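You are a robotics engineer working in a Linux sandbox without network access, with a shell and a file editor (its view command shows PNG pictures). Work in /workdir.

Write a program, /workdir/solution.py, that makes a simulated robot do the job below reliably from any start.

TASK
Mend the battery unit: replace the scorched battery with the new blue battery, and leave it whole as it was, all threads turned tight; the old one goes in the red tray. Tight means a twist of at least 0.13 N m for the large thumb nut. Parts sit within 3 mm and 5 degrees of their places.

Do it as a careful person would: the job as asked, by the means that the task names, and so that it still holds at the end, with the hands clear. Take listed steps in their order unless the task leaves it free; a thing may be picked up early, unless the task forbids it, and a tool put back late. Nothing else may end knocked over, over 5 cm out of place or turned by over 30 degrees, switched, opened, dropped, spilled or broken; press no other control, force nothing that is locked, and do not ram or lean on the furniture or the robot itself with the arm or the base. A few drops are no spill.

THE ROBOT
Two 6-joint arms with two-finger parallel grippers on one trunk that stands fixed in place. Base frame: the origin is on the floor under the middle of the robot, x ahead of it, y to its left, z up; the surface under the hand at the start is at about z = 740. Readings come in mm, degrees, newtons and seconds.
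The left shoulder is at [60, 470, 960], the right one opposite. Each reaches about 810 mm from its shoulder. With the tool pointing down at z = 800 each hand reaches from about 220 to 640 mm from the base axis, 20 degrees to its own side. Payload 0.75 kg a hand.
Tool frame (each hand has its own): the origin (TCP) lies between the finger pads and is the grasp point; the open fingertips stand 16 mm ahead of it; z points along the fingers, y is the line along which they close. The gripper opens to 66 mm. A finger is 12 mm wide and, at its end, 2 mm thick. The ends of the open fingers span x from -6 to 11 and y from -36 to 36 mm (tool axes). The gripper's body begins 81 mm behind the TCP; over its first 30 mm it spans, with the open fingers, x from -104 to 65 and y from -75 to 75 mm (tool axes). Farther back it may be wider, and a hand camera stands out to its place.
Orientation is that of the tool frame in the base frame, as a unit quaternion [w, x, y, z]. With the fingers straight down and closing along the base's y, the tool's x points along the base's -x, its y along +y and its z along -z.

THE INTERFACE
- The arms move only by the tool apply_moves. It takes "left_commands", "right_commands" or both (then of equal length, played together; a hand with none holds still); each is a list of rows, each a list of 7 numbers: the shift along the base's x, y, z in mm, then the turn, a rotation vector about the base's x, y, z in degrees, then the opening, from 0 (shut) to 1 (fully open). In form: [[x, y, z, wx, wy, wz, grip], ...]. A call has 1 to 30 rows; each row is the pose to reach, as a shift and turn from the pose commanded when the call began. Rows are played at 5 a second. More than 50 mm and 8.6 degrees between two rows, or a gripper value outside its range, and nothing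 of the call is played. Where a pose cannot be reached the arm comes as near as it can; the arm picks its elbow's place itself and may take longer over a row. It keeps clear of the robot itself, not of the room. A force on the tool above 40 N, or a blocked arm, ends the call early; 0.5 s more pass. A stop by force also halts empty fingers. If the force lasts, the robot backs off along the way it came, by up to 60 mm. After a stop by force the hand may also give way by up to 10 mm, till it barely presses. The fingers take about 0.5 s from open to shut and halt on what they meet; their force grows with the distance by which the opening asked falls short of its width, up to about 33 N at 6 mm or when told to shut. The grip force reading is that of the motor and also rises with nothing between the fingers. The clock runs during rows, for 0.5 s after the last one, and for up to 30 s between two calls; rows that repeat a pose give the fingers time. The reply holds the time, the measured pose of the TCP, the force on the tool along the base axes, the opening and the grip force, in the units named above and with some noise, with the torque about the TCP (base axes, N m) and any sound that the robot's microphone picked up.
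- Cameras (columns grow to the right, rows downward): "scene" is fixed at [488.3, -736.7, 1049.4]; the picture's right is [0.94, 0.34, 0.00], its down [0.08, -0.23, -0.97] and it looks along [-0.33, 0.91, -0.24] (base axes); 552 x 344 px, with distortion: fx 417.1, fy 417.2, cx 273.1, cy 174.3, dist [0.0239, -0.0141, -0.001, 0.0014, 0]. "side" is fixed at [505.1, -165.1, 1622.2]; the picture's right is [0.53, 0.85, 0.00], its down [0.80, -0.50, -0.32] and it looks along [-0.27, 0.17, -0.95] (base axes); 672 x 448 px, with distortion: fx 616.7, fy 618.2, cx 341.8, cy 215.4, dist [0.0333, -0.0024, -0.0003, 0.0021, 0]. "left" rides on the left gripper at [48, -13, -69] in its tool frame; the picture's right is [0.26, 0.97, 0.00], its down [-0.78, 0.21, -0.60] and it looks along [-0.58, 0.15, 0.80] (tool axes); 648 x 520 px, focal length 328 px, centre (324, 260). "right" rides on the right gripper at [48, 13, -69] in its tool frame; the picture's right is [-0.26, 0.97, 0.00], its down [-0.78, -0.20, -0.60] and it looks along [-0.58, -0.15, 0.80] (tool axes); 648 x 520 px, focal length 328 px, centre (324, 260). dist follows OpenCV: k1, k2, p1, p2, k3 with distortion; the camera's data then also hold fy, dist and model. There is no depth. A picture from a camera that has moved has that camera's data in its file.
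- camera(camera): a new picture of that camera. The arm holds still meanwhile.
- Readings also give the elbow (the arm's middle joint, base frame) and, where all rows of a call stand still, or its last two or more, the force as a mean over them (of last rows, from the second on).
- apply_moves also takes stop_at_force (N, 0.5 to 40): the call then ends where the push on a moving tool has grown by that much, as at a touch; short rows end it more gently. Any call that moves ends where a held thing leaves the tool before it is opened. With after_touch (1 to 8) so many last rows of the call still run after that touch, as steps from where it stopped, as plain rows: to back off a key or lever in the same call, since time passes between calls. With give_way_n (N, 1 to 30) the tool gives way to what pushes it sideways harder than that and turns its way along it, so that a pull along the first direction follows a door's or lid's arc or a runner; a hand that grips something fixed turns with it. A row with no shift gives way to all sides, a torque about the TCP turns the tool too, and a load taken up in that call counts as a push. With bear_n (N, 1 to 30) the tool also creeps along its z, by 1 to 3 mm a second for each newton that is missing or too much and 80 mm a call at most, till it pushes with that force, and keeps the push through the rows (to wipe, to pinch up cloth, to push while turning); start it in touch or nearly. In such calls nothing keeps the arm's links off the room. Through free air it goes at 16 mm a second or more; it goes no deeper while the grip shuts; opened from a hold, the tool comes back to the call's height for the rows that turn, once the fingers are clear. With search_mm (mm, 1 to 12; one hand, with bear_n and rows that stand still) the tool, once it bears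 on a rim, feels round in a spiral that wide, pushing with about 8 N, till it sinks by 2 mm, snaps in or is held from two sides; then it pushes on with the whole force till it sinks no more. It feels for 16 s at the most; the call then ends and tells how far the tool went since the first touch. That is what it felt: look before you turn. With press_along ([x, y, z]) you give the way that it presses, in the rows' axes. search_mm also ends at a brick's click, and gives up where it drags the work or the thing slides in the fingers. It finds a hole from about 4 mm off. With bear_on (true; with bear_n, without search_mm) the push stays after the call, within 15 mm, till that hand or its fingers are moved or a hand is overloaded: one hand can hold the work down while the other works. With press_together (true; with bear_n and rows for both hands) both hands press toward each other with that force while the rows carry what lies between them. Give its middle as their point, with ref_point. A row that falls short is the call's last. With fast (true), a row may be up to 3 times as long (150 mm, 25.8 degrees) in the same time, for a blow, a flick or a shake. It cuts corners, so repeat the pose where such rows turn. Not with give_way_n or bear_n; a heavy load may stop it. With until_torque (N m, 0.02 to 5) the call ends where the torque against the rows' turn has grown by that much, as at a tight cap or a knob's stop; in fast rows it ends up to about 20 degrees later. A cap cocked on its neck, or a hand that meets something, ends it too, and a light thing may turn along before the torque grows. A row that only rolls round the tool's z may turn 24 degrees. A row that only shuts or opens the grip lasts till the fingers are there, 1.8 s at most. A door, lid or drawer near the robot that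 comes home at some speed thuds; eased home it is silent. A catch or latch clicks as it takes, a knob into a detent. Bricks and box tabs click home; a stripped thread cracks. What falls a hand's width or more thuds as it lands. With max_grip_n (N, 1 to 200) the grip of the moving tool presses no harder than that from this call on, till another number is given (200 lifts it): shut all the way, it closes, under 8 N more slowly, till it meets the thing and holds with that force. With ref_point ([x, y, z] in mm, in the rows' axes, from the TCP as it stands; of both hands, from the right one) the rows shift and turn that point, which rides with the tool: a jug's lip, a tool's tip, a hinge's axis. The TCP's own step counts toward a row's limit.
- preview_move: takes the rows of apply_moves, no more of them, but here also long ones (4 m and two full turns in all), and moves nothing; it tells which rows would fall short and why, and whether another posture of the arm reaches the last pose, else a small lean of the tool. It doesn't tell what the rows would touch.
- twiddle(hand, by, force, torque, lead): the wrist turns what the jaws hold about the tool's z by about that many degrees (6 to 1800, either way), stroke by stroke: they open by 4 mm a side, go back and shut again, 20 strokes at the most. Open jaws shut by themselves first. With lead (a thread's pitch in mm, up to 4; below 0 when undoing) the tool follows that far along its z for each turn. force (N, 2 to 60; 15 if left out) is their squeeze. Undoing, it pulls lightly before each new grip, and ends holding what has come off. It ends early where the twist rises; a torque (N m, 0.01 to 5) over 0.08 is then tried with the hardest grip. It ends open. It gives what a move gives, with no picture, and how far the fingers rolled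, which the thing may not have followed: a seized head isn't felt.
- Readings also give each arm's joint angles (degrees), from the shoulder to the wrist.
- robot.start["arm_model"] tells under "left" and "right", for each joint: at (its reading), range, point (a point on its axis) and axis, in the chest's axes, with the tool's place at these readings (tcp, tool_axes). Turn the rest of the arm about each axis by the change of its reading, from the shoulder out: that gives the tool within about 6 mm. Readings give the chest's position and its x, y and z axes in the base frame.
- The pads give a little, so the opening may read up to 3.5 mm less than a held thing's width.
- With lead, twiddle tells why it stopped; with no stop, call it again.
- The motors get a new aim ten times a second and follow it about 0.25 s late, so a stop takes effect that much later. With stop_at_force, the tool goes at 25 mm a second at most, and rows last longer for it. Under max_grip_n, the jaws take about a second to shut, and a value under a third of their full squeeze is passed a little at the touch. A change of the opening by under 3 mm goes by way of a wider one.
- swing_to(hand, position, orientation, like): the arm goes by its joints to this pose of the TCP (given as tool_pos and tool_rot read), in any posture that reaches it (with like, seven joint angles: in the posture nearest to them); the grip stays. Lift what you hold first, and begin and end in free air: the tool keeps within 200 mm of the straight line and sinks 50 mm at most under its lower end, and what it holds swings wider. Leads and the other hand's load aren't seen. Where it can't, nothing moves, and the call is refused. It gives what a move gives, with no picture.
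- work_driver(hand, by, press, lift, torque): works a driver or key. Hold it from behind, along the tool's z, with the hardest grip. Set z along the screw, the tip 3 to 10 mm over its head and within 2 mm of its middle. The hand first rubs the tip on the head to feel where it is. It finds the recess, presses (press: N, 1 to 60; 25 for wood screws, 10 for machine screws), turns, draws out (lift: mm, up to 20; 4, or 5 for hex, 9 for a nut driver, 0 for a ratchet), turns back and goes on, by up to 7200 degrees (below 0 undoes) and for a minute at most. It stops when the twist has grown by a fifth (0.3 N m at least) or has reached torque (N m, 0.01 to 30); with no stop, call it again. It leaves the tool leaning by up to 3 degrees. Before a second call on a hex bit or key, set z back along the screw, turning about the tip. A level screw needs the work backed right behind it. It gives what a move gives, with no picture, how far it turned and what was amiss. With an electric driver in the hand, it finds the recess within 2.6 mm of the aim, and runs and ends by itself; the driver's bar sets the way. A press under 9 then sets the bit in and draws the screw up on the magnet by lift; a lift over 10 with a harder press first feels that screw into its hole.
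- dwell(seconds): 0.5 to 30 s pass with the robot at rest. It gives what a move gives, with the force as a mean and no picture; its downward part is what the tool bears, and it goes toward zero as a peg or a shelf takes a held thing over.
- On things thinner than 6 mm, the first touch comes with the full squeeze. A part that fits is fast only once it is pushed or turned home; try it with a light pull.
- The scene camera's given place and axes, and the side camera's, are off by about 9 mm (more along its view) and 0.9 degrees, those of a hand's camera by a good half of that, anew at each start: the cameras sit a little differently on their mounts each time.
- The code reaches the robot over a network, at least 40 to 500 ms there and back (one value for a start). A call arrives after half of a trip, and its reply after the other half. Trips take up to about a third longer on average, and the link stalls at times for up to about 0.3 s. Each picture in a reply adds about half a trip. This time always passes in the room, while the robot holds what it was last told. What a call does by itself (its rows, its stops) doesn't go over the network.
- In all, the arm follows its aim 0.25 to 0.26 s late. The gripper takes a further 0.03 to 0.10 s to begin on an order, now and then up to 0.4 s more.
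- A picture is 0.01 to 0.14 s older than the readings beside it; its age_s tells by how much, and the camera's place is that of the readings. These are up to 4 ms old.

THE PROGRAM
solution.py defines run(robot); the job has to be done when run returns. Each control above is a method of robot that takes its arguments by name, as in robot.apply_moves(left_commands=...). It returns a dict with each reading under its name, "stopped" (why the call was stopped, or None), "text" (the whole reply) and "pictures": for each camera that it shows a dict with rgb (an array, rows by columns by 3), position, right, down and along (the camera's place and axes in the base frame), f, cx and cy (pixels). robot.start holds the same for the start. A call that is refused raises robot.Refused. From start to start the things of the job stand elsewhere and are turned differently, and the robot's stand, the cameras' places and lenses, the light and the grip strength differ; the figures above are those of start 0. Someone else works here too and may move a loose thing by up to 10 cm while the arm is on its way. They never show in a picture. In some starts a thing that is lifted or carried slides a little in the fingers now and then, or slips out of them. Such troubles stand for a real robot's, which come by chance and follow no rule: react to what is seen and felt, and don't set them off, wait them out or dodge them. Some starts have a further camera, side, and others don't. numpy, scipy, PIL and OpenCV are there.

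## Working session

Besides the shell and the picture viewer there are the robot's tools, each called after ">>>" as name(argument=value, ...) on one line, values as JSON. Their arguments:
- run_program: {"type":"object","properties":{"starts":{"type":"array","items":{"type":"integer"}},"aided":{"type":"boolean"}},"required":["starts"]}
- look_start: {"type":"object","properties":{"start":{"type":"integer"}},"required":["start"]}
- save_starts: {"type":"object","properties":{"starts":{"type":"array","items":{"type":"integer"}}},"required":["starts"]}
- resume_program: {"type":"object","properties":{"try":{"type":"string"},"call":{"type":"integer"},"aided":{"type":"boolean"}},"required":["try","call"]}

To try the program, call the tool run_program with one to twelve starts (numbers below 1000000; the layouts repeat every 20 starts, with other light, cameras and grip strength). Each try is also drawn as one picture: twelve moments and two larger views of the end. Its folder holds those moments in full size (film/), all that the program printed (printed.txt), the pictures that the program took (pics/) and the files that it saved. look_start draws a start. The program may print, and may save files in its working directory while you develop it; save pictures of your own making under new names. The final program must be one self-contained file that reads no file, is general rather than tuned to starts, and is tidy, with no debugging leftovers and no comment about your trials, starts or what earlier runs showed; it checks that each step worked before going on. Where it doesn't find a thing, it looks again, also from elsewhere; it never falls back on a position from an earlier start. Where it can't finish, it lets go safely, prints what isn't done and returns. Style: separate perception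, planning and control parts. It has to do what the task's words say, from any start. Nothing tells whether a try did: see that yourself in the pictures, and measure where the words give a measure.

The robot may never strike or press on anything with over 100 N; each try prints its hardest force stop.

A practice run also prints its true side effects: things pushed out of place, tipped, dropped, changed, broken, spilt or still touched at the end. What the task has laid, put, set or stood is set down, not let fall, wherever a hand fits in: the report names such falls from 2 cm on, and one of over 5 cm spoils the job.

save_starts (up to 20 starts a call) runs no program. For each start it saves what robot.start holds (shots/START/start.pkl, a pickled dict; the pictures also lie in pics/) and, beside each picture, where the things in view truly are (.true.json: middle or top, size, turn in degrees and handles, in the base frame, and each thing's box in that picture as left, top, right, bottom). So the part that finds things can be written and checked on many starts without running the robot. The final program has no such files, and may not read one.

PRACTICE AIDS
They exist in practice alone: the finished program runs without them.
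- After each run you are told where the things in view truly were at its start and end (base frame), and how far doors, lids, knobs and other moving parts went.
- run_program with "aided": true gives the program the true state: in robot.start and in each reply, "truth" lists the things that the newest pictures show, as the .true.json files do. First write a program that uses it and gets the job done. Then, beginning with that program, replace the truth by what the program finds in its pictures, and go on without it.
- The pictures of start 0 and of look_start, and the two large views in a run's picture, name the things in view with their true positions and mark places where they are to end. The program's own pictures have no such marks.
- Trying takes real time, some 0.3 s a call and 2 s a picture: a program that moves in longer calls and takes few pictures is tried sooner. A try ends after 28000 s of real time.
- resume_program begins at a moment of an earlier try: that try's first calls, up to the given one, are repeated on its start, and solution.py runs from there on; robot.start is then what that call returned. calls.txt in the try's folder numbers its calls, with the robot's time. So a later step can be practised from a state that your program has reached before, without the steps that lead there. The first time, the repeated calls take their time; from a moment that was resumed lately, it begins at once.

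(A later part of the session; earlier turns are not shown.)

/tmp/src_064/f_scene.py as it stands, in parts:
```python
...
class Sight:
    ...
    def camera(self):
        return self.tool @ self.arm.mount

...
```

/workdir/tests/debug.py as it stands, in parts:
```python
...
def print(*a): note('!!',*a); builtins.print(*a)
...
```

```bash
cd /workdir; cat src/k_arm.py; cat runs/064_start116/printed.txt; cat runs/064_start115/printed.txt
```

```text
# ======================================================================================
# Control: the arms
# ======================================================================================

OUT_OF_REACH = "out of reach"    # how a reply tells that a move fell short


class Kinematics:
    """The six moving joints of one arm."""

    def __init__(self, start, side):
        model = start["arm_model"][side]
        chest = pose(start["chest position"], np.array(start["chest axes"], float).T)
        self.moving = [i for i, (low, high) in enumerate(model["range"]) if high > low]
        self.home = np.array(model["at"], float)[self.moving]
        self.lowest, self.highest = np.array(model["range"], float)[self.moving].T
        self.points = carry(chest, np.array(model["point"])[self.moving])
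        self.axes = unit(np.array(model["axis"])[self.moving] @ chest[:3, :3].T)
        self.tool = chest @ pose(model["tcp"], Rotation.from_matrix(np.array(model["tool_axes"]).T).as_matrix())
        self.shoulder = self.points[1]
        upper_arm, self.forearm = self.points[2] - self.shoulder, length(self.points[4] - self.points[2])
        self.span = length(upper_arm) + self.forearm
        lowered = turn(self.axes[1] * (self.highest[1] - self.home[1])) @ upper_arm
        self.lowest_elbow = np.array([length(lowered[:2]), lowered[2]])    # outward and up from the shoulder
        self.hand_length = length(self.tool[:3, 3] - self.points[4])

    def forward(self, joints):
        """The tool's pose, and its motion per degree of each joint."""
        link, axes, points = np.eye(4), [], []
        for axis, point, angle in zip(self.axes, self.points, joints - self.home):
            axes.append(link[:3, :3] @ axis)
            points.append(carry(link, point))
            rotation = turn(axis * angle)
            link = link @ pose(point - rotation @ point, rotation)
        tool = link @ self.tool
        axes = np.array(axes)
        return tool, np.r_[np.radians(np.cross(axes, tool[:3, 3] - points)).T, axes.T]

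    def solve(self, tool, joints):
        """Joint angles near the given ones for the tool's pose, or as near it as they get."""
        scale = np.array([1, 1, 1, 3, 3, 3.0])
        for _ in range(40):
            reached, jacobian = self.forward(joints)
            a = jacobian * scale[:, None]
            step = np.linalg.solve(a.T @ a + 0.02 * np.eye(6), a.T @ (motion(reached, tool) * scale))
            joints = joints + step * min(1.0, 15 / max(np.abs(step).max(), 1e-9))
            joints[2] = max(joints[2], 8.0)
            if np.abs(step).max() < 0.005:
                break
        return joints


class Rig:
    """The link to the robot; keeps the newest readings."""

    def __init__(self, robot):
        self.robot, self.readings = robot, robot.start

    def call(self, control, **arguments):
        reply = getattr(self.robot, control)(**arguments)
        if "left_tool_pos" in reply:
            self.readings = reply
        return reply


class Arm:
    """One arm.  Each joint sags and trails its aim by its friction, so the aim is led by that much."""

    TRAIL = np.array([0.11, 0.88, 0.22, 0.09, 0.09, 0.05])
    SAG = np.array([0.0, -1.5, -0.45, 0.0, 0.0, 0.0])
    SCATTER = np.array([0.08, 0.12, 0.14, 0.08, 0.1, 0.1])
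    MOUNTS = {"left": pose((48.5, -12.5, -67.9), turn((-31.2, -23.95, 72.45))),
              "right": pose((48.5, 12.5, -70.3), turn((-25.75, -33.35, 100.82)))}

    def __init__(self, rig, side):
        self.rig, self.side = rig, side
        self.kinematics = Kinematics(rig.robot.start, side)
        self.mount = self.MOUNTS[side]    # the camera in the tool frame
        self.error = np.zeros(15)         # of the readings, as the Registration has it
        self.sag = self.SAG.copy()
        self.lead = -np.sign(self.SAG) * self.TRAIL
        self.aim = self.joints + self.sag + self.lead
        self.grip = 1.0

    def reading(self, name):
        return self.rig.readings[f"{self.side}_{name}"]

    @property
    def joints(self):
        return np.array(self.reading("joint angles"), float)[self.kinematics.moving]

    @property
    def gap(self):
        return float(self.reading("finger_gap"))

    @property
    def place(self):
        return np.array(self.reading("tool_pos"), float)

    def true_pose(self, joints, place):
        """The tool's pose that goes with these readings."""
        offsets, foot, passing = np.split(self.error, (6, 9))
        forward = self.kinematics.forward
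        return moved(pose(place - forward(joints)[0][:3, 3] + foot) @ forward(joints + offsets)[0], passing)

    @property
    def tool(self):
        return self.true_pose(self.joints, self.place)

    @property
    def roll_sense(self):
        """+1 where the last joint turns the tool anticlockwise, seen from above."""
        return np.sign(self.kinematics.forward(self.joints)[1][5, 5])

    @property
    def roll_angle(self):
        return self.roll_sense * self.joints[5]

    @property
    def roll_trail(self):
        """How far the last joint's aim lies ahead of it, anticlockwise."""
        return self.roll_sense * (self.aim - self.joints)[5]

    def _stretch(self, tools):
        """From the shoulder to the wrist, for any number of tool poses."""
        k = self.kinematics
        return tools[..., :3, 3] - self.error[6:9] - k.hand_length * tools[..., :3, 2] - k.shoulder

    def spare_reach(self, tools):
        """How much farther the arm could stretch."""
        return self.kinematics.span - np.linalg.norm(self._stretch(tools), axis=-1)

    def shoulder_spent(self, tools):
        """Whether the shoulder would have to lower the arm beyond its end."""
        k, stretch = self.kinematics, self._stretch(tools)
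        outward, up = np.linalg.norm(stretch[..., :2], axis=-1) - k.lowest_elbow[0], stretch[..., 2] - k.lowest_elbow[1]
        return (np.hypot(outward, up) > k.forearm) & (up < 0)

    def roll_at(self, tools):
        """About the roll_angle that goes with tool poses that point down."""
        stretch = self._stretch(tools)
        facing = np.arctan2(-tools[..., 1, 0], -tools[..., 0, 0])
        return wrap(np.degrees(facing - np.arctan2(stretch[..., 1], stretch[..., 0])))

    def within_reach(self, tool, spare=12.0):
        """The pose, drawn level toward the shoulder as far as need be."""
        stretch = self._stretch(tool)
        excess = length(stretch[:2]) - np.sqrt((self.kinematics.span - spare) ** 2 - stretch[2] ** 2)
        return pose((*(-max(excess, 0.0) * unit(stretch[:2])), 0.0)) @ tool

    def _spaced(self, aims):
        """The aims, with more put in wherever a step is longer than a row may be."""
        spaced, forward = [], self.kinematics.forward
        for before, aim in zip([self.aim] + aims, aims):
            step = motion(forward(before)[0], forward(aim)[0])
            turning = 8.0 if np.abs(aim - before)[:5].max() > 0.01 else 23.0
            count = int(max(length(step[:3]) / 46, length(step[3:]) / turning)) + 1
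            spaced += list(np.linspace(before, aim, count + 1)[1:])
        return spaced

    def _play(self, aims, **options):
        """Send joint aims as rows; returns why a call was stopped or fell short, or None."""
        k, slack = self.kinematics, self.aim - self.joints - self.lead
        aims = self._spaced([np.clip(aim, k.lowest + 0.5, k.highest - 0.5) for aim in aims])
        for first in range(0, len(aims), 30):
            origin, part = k.forward(self.aim)[0], aims[first:first + 30]
            rows = [[*motion(origin, k.forward(aim)[0]).tolist(), self.grip] for aim in part]
            reply = self.rig.call("apply_moves", **{f"{self.side}_commands": rows}, **options)
            stopped = reply["stopped"] or next((name for name in reply if OUT_OF_REACH in name), None)
            self.aim = part[-1]
            if stopped:
                self.aim, self.lead = self.joints + self.sag, np.zeros(6)
                return stopped
        self.lead = np.clip(self.aim - self.joints - slack, -self.TRAIL, self.TRAIL)
        return None

    def _led(self, path):
        """Aims that make the joints follow the path, and each joint's lead at its end."""
        aims, lead, before = [], self.lead, self.joints
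        for joints in path:
            change = joints - before
            going = np.abs(change) > 0.06
            lead = np.where(going, np.sign(change) * self.TRAIL, lead)
            before = np.where(going, joints, before)
            aims.append(before + self.sag + lead)
        return aims, lead

    def posture(self, target):
        """Joint angles with which the tool truly has the target pose; the wrist keeps its way of bending."""
        k, start = self.kinematics, self.joints + self.error[:6]
        target = moved(k.forward(start)[0], motion(self.tool, target))
        joints = k.solve(target, start)
        if joints[4] < 0:
            joints = k.solve(target, joints * (1, 1, 1, 1, -1, 1) + (0, 0, 0, 180, 0, 180))
        return wrap(joints - self.error[:6])

    def _path(self, targets, stride):
        """Joint angles along straight lines through the targets, slowing down at the end."""
        k, start, path = self.kinematics, self.joints, []
        for target in targets:
            end = self.posture(target)
            first, last = k.forward(start)[0][:3, 3], k.forward(end)[0][:3, 3]
            turning = max(np.abs(end - start)[3:].max(), *(length(k.forward(joints)[1][3:] @ (end - start))
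                                                           for joints in (start, end)))
            count = int(max(length(last - first) / stride, turning / 6)) + 1
            finish = (0.5, 0.15, 0.0) if target is targets[-1] else (0.0,)
            for share in np.r_[np.arange(1, count), count - np.array(finish)] / count:
                between = start + share * (end - start)
                path.append(k.solve(pose(first + share * (last - first), k.forward(between)[0][:3, :3]), between))
            start = end
        return path

    def swing(self, position):
        """Go to a pose in free air by the robot's own means, which makes the commanded pose known."""
        self.rig.call("swing_to", hand=self.side, position=position.tolist(),
                      orientation=[0.0, 0.0, 1.0, 0.0], like=self.reading("joint angles"))
        self.aim = self.kinematics.solve(hand_pose(position), self.joints)
        self.lead = np.clip(self.aim - self.joints - self.sag, -self.TRAIL, self.TRAIL)

    def travel(self, *targets, stride=25.0, wait=3, touching=False):
        """Move in straight lines; returns why the move was stopped, or None."""
        start = self.joints
        aims, lead = self._led(self._path(targets, stride))
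        stopped = self._play(aims + aims[-1:] * wait)
        if not stopped:
            went = np.abs(self.joints - start) > 0.4
            self.lead = np.where(went, lead, self.lead)
            if wait >= 3 and not touching:
                self.sag += 0.25 * went * np.clip(self.aim - self.joints - self.lead - self.sag, -1, 1)
        return stopped

    def _trim(self, miss, tolerance):
        """The change of those joints that are worth moving for this miss."""
        jacobian = self.kinematics.forward(self.joints)[1] / tolerance[:, None]
        miss, best, change = miss / tolerance, np.inf, np.zeros(6)
        for bits in range(1, 64):
            choice = np.flatnonzero([bits >> j & 1 for j in range(6)])
            columns = jacobian[:, choice]
            step = np.linalg.solve(columns.T @ columns + 0.5 * np.eye(len(choice)), columns.T @ miss)
            cost = (np.sum((miss - columns @ step) ** 2) + 0.5 * step @ step
                    + np.sum((columns * self.SCATTER[choice]) ** 2))
            if cost < best:
                best, change = cost, np.zeros(6)
                change[choice] = step
        return change

    def settle(self, target, tolerance, tries=8):
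        """Close in on the target in steps that fall a little short."""
        tolerance = np.array(tolerance, float)
        for _ in range(tries):
            miss = motion(self.tool, target)
            if np.abs(miss / tolerance).max() < 1:
                return True
            start, change = self.joints, self._trim(miss, tolerance)
            way = np.sign(change)
            pulling = way * np.maximum(self.lead * way, 0.8 * self.TRAIL) + 0.7 * change
            resting = np.clip(self.lead, -0.7 * self.TRAIL, 0.7 * self.TRAIL)
            self._play([self.aim - self.lead + np.where(way != 0, pulling, resting)] * 5)
            self.lead = np.where((self.joints - start) * way > 0.15, way * self.TRAIL, self.lead)
        return np.abs(motion(self.tool, target) / tolerance).max() < 1

    def set_grip(self, opening, **options):
        self.grip = float(np.clip(opening, 0.0, 1.0))
        return self._play([self.aim], **options)

    def roll(self, angle, stride=22.0, wait=1, **options):
        """Turn the last joint alone, anticlockwise seen from above."""
        count = int(abs(angle) / stride) + 1
        step = np.eye(6)[5] * self.roll_sense * angle / count
        return self._play([self.aim + step * min(n + 1, count) for n in range(count + wait)], **options)

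    def _bearing(self, shift):
        """The aim with which the tool would rest this far from where it is held now."""
        k = self.kinematics
        return k.solve(pose(shift) @ k.forward(self.joints)[0], self.joints) + self.sag

    def bear(self, depth):
        """Let the arm go slack but for a downward push, as if it were to sink so deep."""
        return self._play([self._bearing((0, 0, -depth))] * 3)

    def pull(self, height):
        """Pull straight up with the big joints alone, so that a thing that stays isn't dragged aside."""
        lifting = self.kinematics.forward(self.joints)[1][2] * (0, 1, 1, 0, 0, 0)
        change = height * lifting / (lifting @ lifting) + np.sign(lifting) * self.TRAIL
        return self._play([self.joints + self.sag + share * change for share in (0.5, 0.75, 1, 1, 1)])
Trying to take off the thumb nut: the thumb nut isn't on the stud.
Trying to put on the thumb nut: the thumb nut has been moved.
Trying to put on the thumb nut: the thumb nut isn't where it was.
Trying to put on the thumb nut: the thumb nut has been moved.
Trying to put on the thumb nut: the thumb nut isn't where it was.
Trying to put on the thumb nut: the right arm was stopped on its way.
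Trying to put on the thumb nut: the right arm was stopped on its way.
Trying to put on the thumb nut: the right arm was stopped on its way.
Trying to put on the thumb nut: the right arm was stopped on its way.
Trying to put on the thumb nut: the right arm was stopped on its way.
Trying to put on the thumb nut: the right arm was stopped on its way.
Trying to put on the thumb nut: the right arm was stopped on its way.
Trying to put on the thumb nut: the right arm was stopped on its way.
Not done: put on the thumb nut; turn the thumb nut tight.
Trying to take off the thumb nut: the fingers have slid off the thumb nut.
Trying to lay the scorched battery in the tray: the scorched battery has slipped out of the fingers.
The thumb nut is tight at about 0.33 N m.
The battery unit is mended.
```

```bash
cd /workdir; cat tools/calls.py; cat tools/pics.py; ls runs/064_start116; ls runs/064_start116/pics | head -80 | tr '\n' ' '; sed -n 30,115p runs/064_start116/calls.txt | cut -c1-200
```

```text
"""calls.py run first last: readings"""
from dev import *
L=pickle.load(open('../runs/'+sys.argv[1]+'/log.pkl','rb')); a,b=map(int,sys.argv[2:4]); W=sys.argv[4:] or ['nut','case']
for i,(n,k,r) in enumerate(L[a:b],a):
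    if n=='apply_moves':
        s='left' if 'left_commands' in k else 'right'; c=k[s+'_commands']
        print(i,s[0],len(c),np.array(c[-1]).round(1).tolist(),r[s+'_tool_pos'],r[s+'_finger_gap'],'F',r[s+'_wrist_force'],'j6',r[s+'_joint angles'][6],(r['stopped'] or '')[11:60])
    elif n=='camera': print(i,[(x['name'][-4:],x['centre'],x['yaw'],x.get('tilt',0)) for x in r['truth'] if any(w in x['name'] for w in W) and 'centre' in x])
import cv2,numpy as np,sys,glob
run=sys.argv[1]; ims=[]
for n in sys.argv[2:]:
    im=cv2.imread(glob.glob(f'/workdir/runs/{run}/pics/{int(n):03d}_*.png')[0]); im=cv2.resize(im,(432,347),interpolation=cv2.INTER_AREA); cv2.putText(im,n,(5,20),0,0.7,(0,200,0),2); ims.append(im)
while len(ims)%4: ims.append(ims[0]*0)
cv2.imwrite('/workdir/view/a.jpg',np.vstack([np.hstack(ims[i:i+4]) for i in range(0,len(ims),4)]))
calls.txt
film
film.png
pics
printed.txt
solution.py
000_left.json 000_left.png 000_right.json 000_right.png 000_scene.json 000_scene.png 000_side.json 000_side.png 006_left.json 006_left.png 008_left.json 008_left.png 011_left.json 011_left.png 016_right.json 016_right.png 018_right.json 018_right.png 021_right.json 021_right.png 027_left.json 027_left.png 031_left.json 031_left.png 042_left.json 042_left.png 053_left.json 053_left.png 065_left.json 065_left.png 075_left.json 075_left.png 086_left.json 086_left.png 097_left.json 097_left.png 109_left.json 109_left.png 113_left.json 113_left.png 115_left.json 115_left.png 117_left.json 117_left.png 120_left.json 120_left.png 122_left.json 122_left.png 125_left.json 125_left.png 127_left.json 127_left.png 132_right.json 132_right.png 134_right.json 134_right.png 136_right.json 136_right.png 139_right.json 139_right.png 143_left.json 143_left.png 146_left.json 146_left.png 152_left.json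 152_left.png 154_left.json 154_left.png 157_left.json 157_left.png 163_left.json 163_left.png 169_right.json 169_right.png 171_right.json 171_right.png 178_right.json 178_right.png 180_right.json 180_right.png 30 58.4 s apply_moves
31 62.5 s apply_moves
32 62.8 s camera
33 65.6 s apply_moves
34 67.1 s apply_moves
35 68.5 s apply_moves
36 72.4 s apply_moves
37 73.6 s apply_moves
38 75.3 s apply_moves
39 79.3 s apply_moves
40 79.5 s camera
41 82.3 s apply_moves
42 84.1 s apply_moves
43 85.7 s apply_moves
44 87.1 s apply_moves
45 91.2 s apply_moves
46 92.4 s apply_moves
47 94.1 s apply_moves
48 98.1 s apply_moves
49 98.3 s camera
50 101.0 s apply_moves
51 102.1 s apply_moves
52 103.5 s apply_moves
53 107.6 s apply_moves
54 108.8 s apply_moves
55 110.5 s apply_moves
56 114.5 s apply_moves
57 114.7 s camera
58 117.5 s apply_moves
59 118.6 s apply_moves
60 120.0 s apply_moves
61 124.2 s apply_moves
62 125.3 s apply_moves
63 127.0 s apply_moves
64 131.0 s apply_moves
65 131.2 s camera
66 134.0 s apply_moves
67 135.8 s apply_moves
68 137.0 s apply_moves
69 138.3 s apply_moves
70 142.4 s apply_moves
71 143.5 s apply_moves
72 145.3 s apply_moves
73 149.4 s apply_moves
74 149.7 s camera
75 152.5 s apply_moves
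76 153.6 s apply_moves
77 155.0 s apply_moves
78 159.1 s apply_moves
79 160.9 s apply_moves
80 162.2 s apply_moves
81 163.4 s apply_moves
82 164.9 s apply_moves
83 168.9 s apply_moves
84 169.1 s camera
85 176.3 s apply_moves
86 180.4 s apply_moves
87 180.7 s camera
88 183.4 s apply_moves
89 183.7 s camera
90 187.0 s apply_moves
91 187.2 s camera
92 194.2 s apply_moves
93 194.4 s camera
94 199.3 s apply_moves
95 199.6 s camera
96 208.0 s apply_moves
97 208.2 s camera
98 217.9 s apply_moves
99 218.1 s camera
100 226.1 s apply_moves
101 227.2 s swing_to
102 230.5 s apply_moves
103 230.8 s camera
104 233.5 s apply_moves
105 233.7 s camera
106 237.0 s apply_moves
107 237.3 s camera
108 243.6 s apply_moves
109 243.8 s camera
110 248.3 s apply_moves
111 249.3 s swing_to
112 254.4 s apply_moves
113 254.7 s camera
114 257.2 s apply_moves
115 257.4 s camera
```

```bash
cd /workdir; python3 tools/pics.py 064_start116 31 42 53 65 75 86 97 109; cat tools/build.py; cat tests/way.py; ls tests
```

```text
"""build.py [test file]: solution.py = src + debug helpers (+ test);  build.py final: src alone, without #dbg"""
import sys,glob,re
s=''.join(open(f).read() for f in sorted(glob.glob('/workdir/src/*.py')))
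if sys.argv[1:]==['final']:
    s=''.join(l for l in s.splitlines(True) if '#dbg' not in l)
else:
    s+='\n\n'+open('/workdir/tests/debug.py').read()
    if sys.argv[1:]: s+='\n\n'+open(sys.argv[1]).read()
    s+='''

_run=run
def run(robot):
    import sys; sys.path.insert(0,'/workdir/tools')
    from rec import Rec
    np.set_printoptions(precision=2,suppress=True,linewidth=200)
    r=Rec(robot)
    try: _run(r)
    finally: r.save(); open('notes.txt','w').write('\\n'.join(NOTES)+'\\n')
'''
open('/workdir/solution.py','w').write(s)
def run(robot):
    job=restore(robot,'/workdir/runs/062_start108/snap_127.pkl'); job.work(); job.finish()
common.py
debug.py
drop.py
drop_t.py
res.py
s1.py
s2.py
s3.py
survey.py
t1.py
t10.py
t2.py
t3.py
t4.py
t5.py
t6.py
t7.py
t8.py
t9.py
way.py
```

View /workdir/view/a.jpg

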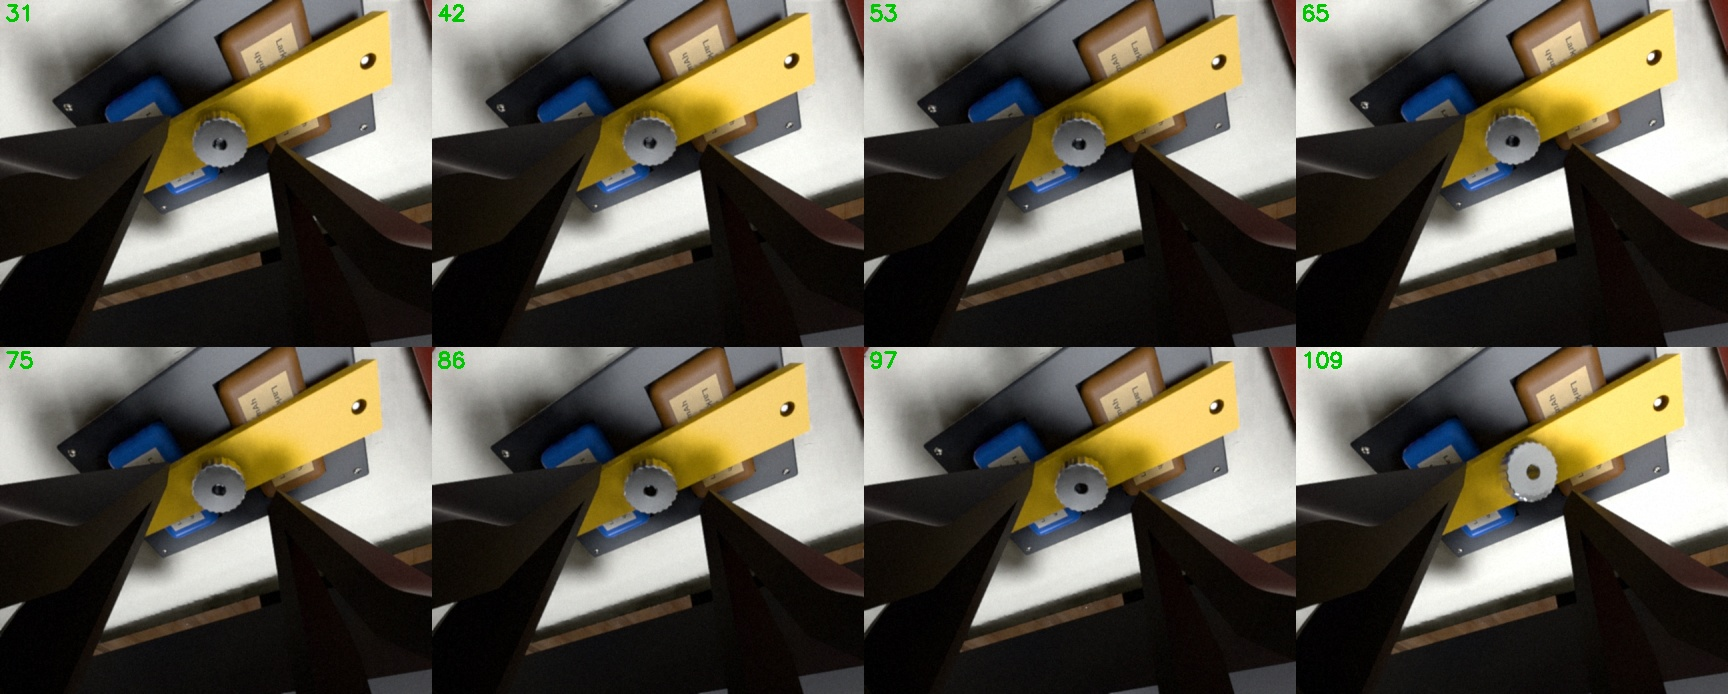

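```bash
cd /workdir; cat > solution.py <<'E'
import numpy as np
def run(robot):
    s=robot.start
    for k in ('time_s','left_tool_pos','left_tool_rot','left_finger_gap','left_wrist_force','left_ft_torque','left_joint angles'): print(k,s.get(k))
    print(s.get('text','')[:300])
    r=robot.camera(camera='left')
    for x in r.get('truth',[]):
        if any(w in x['name'] for w in ('nut','case','bar')): print({k:v for k,v in x.items() if k in('name','centre','yaw','tilt')})
E
```

```text
(no output)
```

>>> resume_program(try="064_start116", call=78, aided=true)

```text
start 116: the program ran to its end; ended at 160 s after 1 calls; force stops 0; side effects: bu nut is still touched; picture: runs/066_start116/film.png
truly, at the start (base frame, mm): blue battery middle [315.0, 44.0, 763.0], turned -90.0 degrees; blue battery middle [253.0, 198.0, 749.0], turned -156.0 degrees; yellow clamp bar middle [315.0, 10.0, 778.0], turned -90.0 degrees; large thumb nut middle [315.0, 10.0, 789.0], turned -90.0 degrees; scorched battery middle [315.0, -24.0, 763.0], turned -90.0 degrees; red tray top [287.0, -163.0, 744.0], turned -74.0 degrees; small screw middle [499.0, 179.0, 756.0], turned 70.0 degrees; small screw middle [511.0, 222.0, 756.0], turned -24.0 degrees; steel parts dish middle [520.0, 200.0, 761.0], turned -90.0 degrees; small screw middle [531.0, 190.0, 756.0], turned 23.0 degrees; insulating tape middle [445.0, 90.0, 749.0], turned -90.0 degrees; tester's TEST key middle [474.0, 357.0, 764.0], slid to -0.0 (shut 0.0, open 2.0); red tray middle [287.0, -163.0, 753.0], turned -74.0 degrees; cell tester's contact clip middle [465.0, 383.0, 770.0], turned to -0.0 degrees (shut 0.0, open 100.0); battery unit case middle [315.0, 10.0, 765.0], turned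 -90.0 degrees; cell tester middle [495.0, 380.0, 754.0], turned -96.0 degrees
truly, at the end (base frame, mm): blue battery middle [315.0, 44.0, 763.0], turned -90.0 degrees; blue battery middle [253.0, 198.0, 749.0], turned -156.0 degrees; yellow clamp bar middle [315.0, 10.0, 778.0], turned -90.0 degrees; large thumb nut middle [315.0, 10.0, 794.0], turned 23.0 degrees; scorched battery middle [315.0, -24.0, 763.0], turned -90.0 degrees; red tray top [287.0, -163.0, 744.0], turned -74.0 degrees; battery unit case middle [315.0, 10.0, 765.0], turned -90.0 degrees; insulating tape middle [445.0, 90.0, 749.0], turned -90.0 degrees; red tray middle [287.0, -163.0, 753.0], turned -74.0 degrees; parts bin middle [540.0, -50.0, 802.0], turned -90.0 degrees; red plug middle [351.0, -360.0, 746.0], turned -90.0 degrees; red lead middle [265.0, -410.0, 743.0]; steel parts dish middle [520.0, 200.0, 761.0], turned -90.0 degrees; small screw middle [531.0, 190.0, 756.0], turned 23.0 degrees; red plug middle [351.0, -460.0, 746.0], turned -90.0 degrees; used adapter board middle [595.0, -35.0, 748.0], turned -104.0 degrees
truly, parts that move: tester's TEST key slides from 0 (shut) to 2 (open) mm: -0 at the start, -0 to -0 on the way, -0 at the end; cell tester's contact clip turns from 0 (shut) to 100 (open) degrees: -0 at the start, -0 to -0 on the way, -0 at the end
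time_s 159.1
left_tool_pos [314.7, 11.0, 808.5]
left_tool_rot [0.036, 0.806, -0.591, -0.007]
left_finger_gap 22.4
left_wrist_force [1.6, -2.3, 0.0]
left_ft_torque [0.1, 0.07, 0.01]
left_joint angles [59.4, 43.7, 0.0, 71.6, 4.6, 63.9, 164.8]
time_s: 159.1
left_tool_pos: [314.7, 11.0, 808.5]
left_tool_rot: [0.036, 0.806, -0.591, -0.007]
left_wrist_force: [1.6, -2.3, 0.0]
left_ft_torque: [0.1, 0.07, 0.01]
left_finger_gap: 22.4
left_gripper_force: 32.3
left_joint angles: [59.4, 43.7, 0.0, 71.6, 4.6, 63.9, 164.8]
left_elbow: [187.0, 254.8, 
{'name': 'yellow clamp bar', 'centre': [315.0, 10.0, 778.0], 'yaw': -90.0, 'tilt': 0}
{'name': 'large thumb nut', 'centre': [315.0, 10.0, 794.0], 'yaw': 23.0, 'tilt': 1}
{'name': 'battery unit case', 'centre': [315.0, 10.0, 765.0], 'yaw': -90.0, 'tilt': 0}
```

>>> resume_program(try="064_start116", call=79, aided=true)

```text
start 116: the program ran to its end; ended at 161 s after 1 calls; force stops 0; side effects: bu nut is still touched; picture: runs/067_start116/film.png
truly, at the start (base frame, mm): blue battery middle [315.0, 44.0, 763.0], turned -90.0 degrees; blue battery middle [253.0, 198.0, 749.0], turned -156.0 degrees; yellow clamp bar middle [315.0, 10.0, 778.0], turned -90.0 degrees; large thumb nut middle [315.0, 10.0, 789.0], turned -90.0 degrees; scorched battery middle [315.0, -24.0, 763.0], turned -90.0 degrees; red tray top [287.0, -163.0, 744.0], turned -74.0 degrees; small screw middle [499.0, 179.0, 756.0], turned 70.0 degrees; small screw middle [511.0, 222.0, 756.0], turned -24.0 degrees; steel parts dish middle [520.0, 200.0, 761.0], turned -90.0 degrees; small screw middle [531.0, 190.0, 756.0], turned 23.0 degrees; insulating tape middle [445.0, 90.0, 749.0], turned -90.0 degrees; tester's TEST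 key middle [474.0, 357.0, 764.0], slid to -0.0 (shut 0.0, open 2.0); red tray middle [287.0, -163.0, 753.0], turned -74.0 degrees; cell tester's contact clip middle [465.0, 383.0, 770.0], turned to -0.0 degrees (shut 0.0, open 100.0); battery unit case middle [315.0, 10.0, 765.0], turned -90.0 degrees; cell tester middle [495.0, 380.0, 754.0], turned -96.0 degrees
truly, at the end (base frame, mm): blue battery middle [315.0, 44.0, 763.0], turned -90.0 degrees; blue battery middle [253.0, 198.0, 749.0], turned -156.0 degrees; yellow clamp bar middle [315.0, 10.0, 778.0], turned -90.0 degrees; large thumb nut middle [317.0, 7.0, 801.0], turned 24.0 degrees; scorched battery middle [315.0, -24.0, 763.0], turned -90.0 degrees; red tray top [287.0, -163.0, 744.0], turned -74.0 degrees; battery unit case middle [315.0, 10.0, 765.0], turned -90.0 degrees; insulating tape middle [445.0, 90.0, 749.0], turned -90.0 degrees; red tray middle [287.0, -163.0, 753.0], turned -74.0 degrees; parts bin middle [540.0, -50.0, 802.0], turned -90.0 degrees; red plug middle [351.0, -360.0, 746.0], turned -90.0 degrees; red lead middle [265.0, -410.0, 743.0]; steel parts dish middle [520.0, 200.0, 761.0], turned -90.0 degrees; red plug middle [351.0, -460.0, 746.0], turned -90.0 degrees; small screw middle [531.0, 190.0, 756.0], turned 23.0 degrees; used adapter board middle [595.0, -35.0, 748.0], turned -104.0 degrees
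truly, parts that move: tester's TEST key slides from 0 (shut) to 2 (open) mm: -0 at the start, -0 to -0 on the way, -0 at the end; cell tester's contact clip turns from 0 (shut) to 100 (open) degrees: -0 at the start, -0 to -0 on the way, -0 at the end
time_s 160.9
left_tool_pos [314.7, 10.7, 810.5]
left_tool_rot [0.036, 0.806, -0.591, -0.007]
left_finger_gap 22.4
left_wrist_force [3.0, -4.6, -7.1]
left_ft_torque [-0.18, -0.03, 0.01]
left_joint angles [59.4, 43.5, 0.0, 71.5, 4.6, 64.0, 164.9]
time_s: 160.9
left_tool_pos: [314.7, 10.7, 810.5]
left_tool_rot: [0.036, 0.806, -0.591, -0.007]
left_wrist_force: [3.0, -4.6, -7.1]
left_mean force: [2.59, -4.32, -7.28]
left_ft_torque: [-0.18, -0.03, 0.01]
left_finger_gap: 22.4
left_gripper_force: 33.0
left_joint angles: [59.4, 43.5, 0.0, 71.5, 4.6
{'name': 'yellow clamp bar', 'centre': [315.0, 10.0, 778.0], 'yaw': -90.0, 'tilt': 0}
{'name': 'large thumb nut', 'centre': [316.0, 8.0, 799.0], 'yaw': 24.0, 'tilt': 1}
{'name': 'battery unit case', 'centre': [315.0, 10.0, 765.0], 'yaw': -90.0, 'tilt': 0}
```

>>> resume_program(try="064_start116", call=80, aided=true)

```text
start 116: the program ran to its end; ended at 163 s after 1 calls; force stops 0; side effects: bu nut is still touched; picture: runs/068_start116/film.png
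truly, at the start (base frame, mm): blue battery middle [315.0, 44.0, 763.0], turned -90.0 degrees; blue battery middle [253.0, 198.0, 749.0], turned -156.0 degrees; yellow clamp bar middle [315.0, 10.0, 778.0], turned -90.0 degrees; large thumb nut middle [315.0, 10.0, 789.0], turned -90.0 degrees; scorched battery middle [315.0, -24.0, 763.0], turned -90.0 degrees; red tray top [287.0, -163.0, 744.0], turned -74.0 degrees; small screw middle [499.0, 179.0, 756.0], turned 70.0 degrees; small screw middle [511.0, 222.0, 756.0], turned -24.0 degrees; steel parts dish middle [520.0, 200.0, 761.0], turned -90.0 degrees; small screw middle [531.0, 190.0, 756.0], turned 23.0 degrees; insulating tape middle [445.0, 90.0, 749.0], turned -90.0 degrees; tester's TEST key middle [474.0, 357.0, 764.0], slid to -0.0 (shut 0.0, open 2.0); red tray middle [287.0, -163.0, 753.0], turned -74.0 degrees; cell tester's contact clip middle [465.0, 383.0, 770.0], turned to -0.0 degrees (shut 0.0, open 100.0); battery unit case middle [315.0, 10.0, 765.0], turned -90.0 degrees; cell tester middle [495.0, 380.0, 754.0], turned -96.0 degrees
truly, at the end (base frame, mm): blue battery middle [315.0, 44.0, 763.0], turned -90.0 degrees; blue battery middle [253.0, 198.0, 749.0], turned -156.0 degrees; yellow clamp bar middle [315.0, 10.0, 778.0], turned -90.0 degrees; large thumb nut middle [316.0, 7.0, 801.0], turned 24.0 degrees; scorched battery middle [315.0, -24.0, 763.0], turned -90.0 degrees; red tray top [287.0, -163.0, 744.0], turned -74.0 degrees; battery unit case middle [315.0, 10.0, 765.0], turned -90.0 degrees; insulating tape middle [445.0, 90.0, 749.0], turned -90.0 degrees; red tray middle [287.0, -163.0, 753.0], turned -74.0 degrees; parts bin middle [540.0, -50.0, 802.0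], turned -90.0 degrees; red plug middle [351.0, -360.0, 746.0], turned -90.0 degrees; red lead middle [265.0, -410.0, 743.0]; red plug middle [351.0, -460.0, 746.0], turned -90.0 degrees; steel parts dish middle [520.0, 200.0, 761.0], turned -90.0 degrees; small screw middle [531.0, 190.0, 756.0], turned 23.0 degrees; used adapter board middle [595.0, -35.0, 748.0], turned -104.0 degrees
truly, parts that move: tester's TEST key slides from 0 (shut) to 2 (open) mm: -0 at the start, -0 to -0 on the way, -0 at the end; cell tester's contact clip turns from 0 (shut) to 100 (open) degrees: -0 at the start, -0 to -0 on the way, -0 at the end
time_s 162.2
left_tool_pos [315.7, 8.6, 815.5]
left_tool_rot [0.04, 0.805, -0.591, 0.0]
left_finger_gap 22.4
left_wrist_force [-1.1, 2.0, 0.9]
left_ft_torque [-0.08, -0.12, -0.05]
left_joint angles [59.4, 43.0, 0.0, 71.5, 4.7, 63.8, 164.7]
time_s: 162.2
left_tool_pos: [315.7, 8.6, 815.5]
left_tool_rot: [0.04, 0.805, -0.591, 0.0]
left_wrist_force: [-1.1, 2.0, 0.9]
left_mean force: [-1.15, 1.75, 0.25]
left_ft_torque: [-0.08, -0.12, -0.05]
left_finger_gap: 22.4
left_gripper_force: 33.0
left_joint angles: [59.4, 43.0, 0.0, 71.5, 4.7, 63.8
{'name': 'yellow clamp bar', 'centre': [315.0, 10.0, 778.0], 'yaw': -90.0, 'tilt': 0}
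{'name': 'large thumb nut', 'centre': [316.0, 7.0, 801.0], 'yaw': 24.0, 'tilt': 1}
{'name': 'battery unit case', 'centre': [315.0, 10.0, 765.0], 'yaw': -90.0, 'tilt': 0}
```

>>> resume_program(try="064_start116", call=81, aided=true)

```text
start 116: the program ran to its end; ended at 164 s after 1 calls; force stops 0; side effects: none; picture: runs/069_start116/film.png
truly, at the start (base frame, mm): blue battery middle [315.0, 44.0, 763.0], turned -90.0 degrees; blue battery middle [253.0, 198.0, 749.0], turned -156.0 degrees; yellow clamp bar middle [315.0, 10.0, 778.0], turned -90.0 degrees; large thumb nut middle [315.0, 10.0, 789.0], turned -90.0 degrees; scorched battery middle [315.0, -24.0, 763.0], turned -90.0 degrees; red tray top [287.0, -163.0, 744.0], turned -74.0 degrees; small screw middle [499.0, 179.0, 756.0], turned 70.0 degrees; small screw middle [511.0, 222.0, 756.0], turned -24.0 degrees; steel parts dish middle [520.0, 200.0, 761.0], turned -90.0 degrees; small screw middle [531.0, 190.0, 756.0], turned 23.0 degrees; insulating tape middle [445.0, 90.0, 749.0], turned -90.0 degrees; tester's TEST key middle [474.0, 357.0, 764.0], slid to -0.0 (shut 0.0, open 2.0); red tray middle [287.0, -163.0, 753.0], turned -74.0 degrees; cell tester's contact clip middle [465.0, 383.0, 770.0], turned to -0.0 degrees (shut 0.0, open 100.0); battery unit case middle [315.0, 10.0, 765.0], turned -90.0 degrees; cell tester middle [495.0, 380.0, 754.0], turned -96.0 degrees
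truly, at the end (base frame, mm): blue battery middle [315.0, 44.0, 763.0], turned -90.0 degrees; blue battery middle [253.0, 198.0, 749.0], turned -156.0 degrees; yellow clamp bar middle [315.0, 10.0, 778.0], turned -90.0 degrees; large thumb nut middle [317.0, 3.0, 792.0], turned 24.0 degrees; scorched battery middle [315.0, -24.0, 763.0], turned -90.0 degrees; red tray top [287.0, -163.0, 744.0], turned -74.0 degrees; battery unit case middle [315.0, 10.0, 765.0], turned -90.0 degrees; insulating tape middle [445.0, 90.0, 749.0], turned -90.0 degrees; red tray middle [287.0, -163.0, 753.0], turned -74.0 degrees; parts bin middle [540.0, -50.0, 802.0], turned -90.0 degrees; red plug middle [351.0, -360.0, 746.0], turned -90.0 degrees; red lead middle [265.0, -410.0, 743.0]; red plug middle [351.0, -460.0, 746.0], turned -90.0 degrees; steel parts dish middle [520.0, 200.0, 761.0], turned -90.0 degrees; small screw middle [531.0, 190.0, 756.0], turned 23.0 degrees; used adapter board middle [595.0, -35.0, 748.0], turned -104.0 degrees
truly, parts that move: tester's TEST key slides from 0 (shut) to 2 (open) mm: -0 at the start, -0 to -0 on the way, -0 at the end; cell tester's contact clip turns from 0 (shut) to 100 (open) degrees: -0 at the start, -0 to -0 on the way, -0 at the end
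time_s 163.4
left_tool_pos [316.1, 8.2, 816.1]
left_tool_rot [0.039, 0.805, -0.592, 0.0]
left_finger_gap 43.6
left_wrist_force [1.8, -2.6, 2.1]
left_ft_torque [0.12, 0.19, -0.02]
left_joint angles [59.4, 43.0, 0.0, 71.4, 4.6, 63.9, 164.7]
time_s: 163.4
left_tool_pos: [316.1, 8.2, 816.1]
left_tool_rot: [0.039, 0.805, -0.592, 0.0]
left_wrist_force: [1.8, -2.6, 2.1]
left_mean force: [-1.84, 3.11, 1.29]
left_ft_torque: [0.12, 0.19, -0.02]
left_finger_gap: 43.6
left_gripper_force: 0.0
left_joint angles: [59.4, 43.0, 0.0, 71.4, 4.6, 63.9, 
{'name': 'yellow clamp bar', 'centre': [315.0, 10.0, 778.0], 'yaw': -90.0, 'tilt': 0}
{'name': 'large thumb nut', 'centre': [317.0, 3.0, 792.0], 'yaw': 24.0, 'tilt': 36}
{'name': 'battery unit case', 'centre': [315.0, 10.0, 765.0], 'yaw': -90.0, 'tilt': 0}
```

```bash
cd /workdir; for d in runs/0[4-6]*; do [ -f $d/notes.txt ] && echo "$d: $(grep -E '^(pull|case rise|rise|==)' $d/notes.txt | awk '/^== take off the thumb/{printf "U "} /^== put on the thumb/{printf "| S "} /^pull/{printf "p%.1f ",$2}')"; done | head -120; sed -n 1,40p src/e_models.py
```

```text
runs/040_start14: U p1.4 p7.6 p0.0 | S p-0.0 
runs/040_start15: U p6.1 p0.0 | S p0.1 
runs/041_start13: U p1.1 p4.4 p0.0 | S p1.2 
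runs/041_start16: U p8.8 p0.0 | S p0.2 
runs/041_start17: U p6.0 p0.0 | S p0.2 
runs/041_start18: U p3.4 p0.0 | S | S p-0.0 
runs/041_start6: U p9.0 p0.0 | S p0.3 
runs/041_start8: U p7.8 p0.0 
runs/043_start21: U p5.7 p0.0 | S p0.1 
runs/044_start21: 
runs/045_start21: 
runs/046_start24: U p8.0 | S p0.3 
runs/046_start29: U p5.4 | S | S p0.1 
runs/046_start31: U p7.4 | S p0.3 
runs/046_start8: U p6.2 | S p0.7 
runs/047_start12: U p6.1 | S p0.2 
runs/047_start13: U p6.2 | S | S p0.3 
runs/047_start16: U p8.2 | S p0.5 
runs/047_start6: U p8.4 | S p0.3 
runs/047_start7: U p7.9 | S | S p0.6 
runs/047_start8: U p7.2 | S | S | S | S p0.7 
runs/048_start22: U p8.2 | S p0.3 
runs/048_start23: U p7.0 | S p0.2 
runs/048_start25: U p8.1 | S p0.3 
runs/048_start26: U p5.7 | S p0.2 
runs/048_start27: U p8.9 | S p0.4 
runs/048_start28: U p6.2 | S p0.2 
runs/049_start28: 
runs/050_start28: 
runs/051_start28: 
runs/052_start28: 
runs/053_start28: 
runs/054_start28: 
runs/055_start28: 
runs/056_start28: 
runs/057_start28: 
runs/058_start30: U p1.0 p7.5 | S | S | S | S | S | S | S | S | S 
runs/058_start32: U p5.7 | S | S p0.1 
runs/058_start33: U p-0.1 p5.5 | S p0.4 
runs/058_start35: U p7.5 | S p0.1 
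runs/058_start44: U p1.7 p6.4 | S p1.6 
runs/058_start49: U p7.5 | S p0.2 
runs/059_start30: U p0.5 p1.8 U p1.8 p0.2 p0.4 p0.7 p0.4 p1.3 p0.3 p0.9 p1.2 p1.1 p0.6 p1.2 p0.2 p3.4 | S p0.2 
runs/059_start34: U p8.0 | S p0.1 
runs/059_start36: U p6.6 | S p0.4 
runs/059_start37: U p7.1 | S | S p0.3 
runs/059_start38: U p3.5 | S p2.1 
runs/059_start39: U p1.8 p4.5 | S p0.3 
runs/059_start40: U p6.4 | S p3.9 
runs/059_start41: U p4.1 | S p0.1 
runs/059_start42: U p6.7 | S p0.1 
runs/059_start43: U p1.9 p6.1 | S p0.3 
runs/059_start45: U p3.8 | S p0.2 
runs/059_start51: U p8.1 U | S p0.8 
runs/060_start46: U p7.8 | S p0.3 
runs/060_start47: U p7.6 | S p0.5 
runs/060_start48: U p5.1 | S p0.3 
runs/060_start50: U p6.8 | S | S p1.1 
runs/060_start52: U p8.1 | S p0.3 
runs/060_start53: U p0.4 p11.0 | S p0.3 
runs/060_start54: U p6.6 | S p0.1 
runs/060_start55: U p7.1 | S p0.1 
runs/060_start56: U p8.2 | S p0.2 
runs/060_start57: U p6.7 | S p0.2 
runs/060_start64: U p1.4 p8.2 | S p0.3 
runs/060_start69: U p5.5 | S p2.6 
runs/062_start105: U p7.6 | S | S p0.2 
runs/062_start108: U p7.2 | S p-0.0 
runs/063_start108: | S p0.1 
runs/065_start115: U p6.9 | S p0.3 
runs/065_start116: U p8.9 | S | S p0.3 


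# ======================================================================================
# Perception: models of the parts and of the fingers
# ======================================================================================

def finger_corner(side, gap, back, near, outer):
    """A corner of a finger's cross-section, so far back from its tip."""
    y = gap / 2 + (TIP_THICKNESS + FLARE_OUTER * back if outer else FLARE_INNER * back)
    return np.array([TIP_X[near] + FLARE_X[near] * back, side * y, TIP_Z - back])


def finger_outline(gap):
    parts = []
    for side in (-1, 1):
        corner = lambda back, near, outer: finger_corner(side, gap, back, near, outer)
        parts += [line_outline(corner(2, 1, 1), corner(32, 1, 1), (1, 0.2 * side, 0), "dark"),
                  line_outline(corner(2, 0, 0), corner(50, 0, 0), (-1, -side, 0), "dark"),
                  line_outline(corner(0, 0, 0) + (1, 0, 0), corner(0, 1, 0) - (1, 0, 0),
                               (0, -side, 0.3), "dark", spacing=1.0)]
    return Outline.joined(parts)


def knuckle_corners(side, gap):
    profile = ((15, -22), (28, -42), (33, -62), (-20, -22), (-23, -42), (-25, -62))
    return np.array([(x, side * (gap / 2 + y), z) for x, z in profile for y in (FLARE_INNER * (TIP_Z - z) + 0.5, 24)])


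def finger_solids(gap):
    solids = []
    for side in (-1, 1):
        blade = [finger_corner(side, gap, back, near, outer)
                 for back in (0, 60) for near in (0, 1) for outer in (0, 1)]
        solids += [Solid.hull(blade), Solid.hull(knuckle_corners(side, gap))]
    return solids


def case_outline(eye):
    middle = np.array([0, 0, DECK - CASE_HALF[2]])
    parts = [box_outline(eye - middle, CASE_HALF, CASE_ROUNDING, "dark", foot_trust=0.0).placed(pose(middle))]
```

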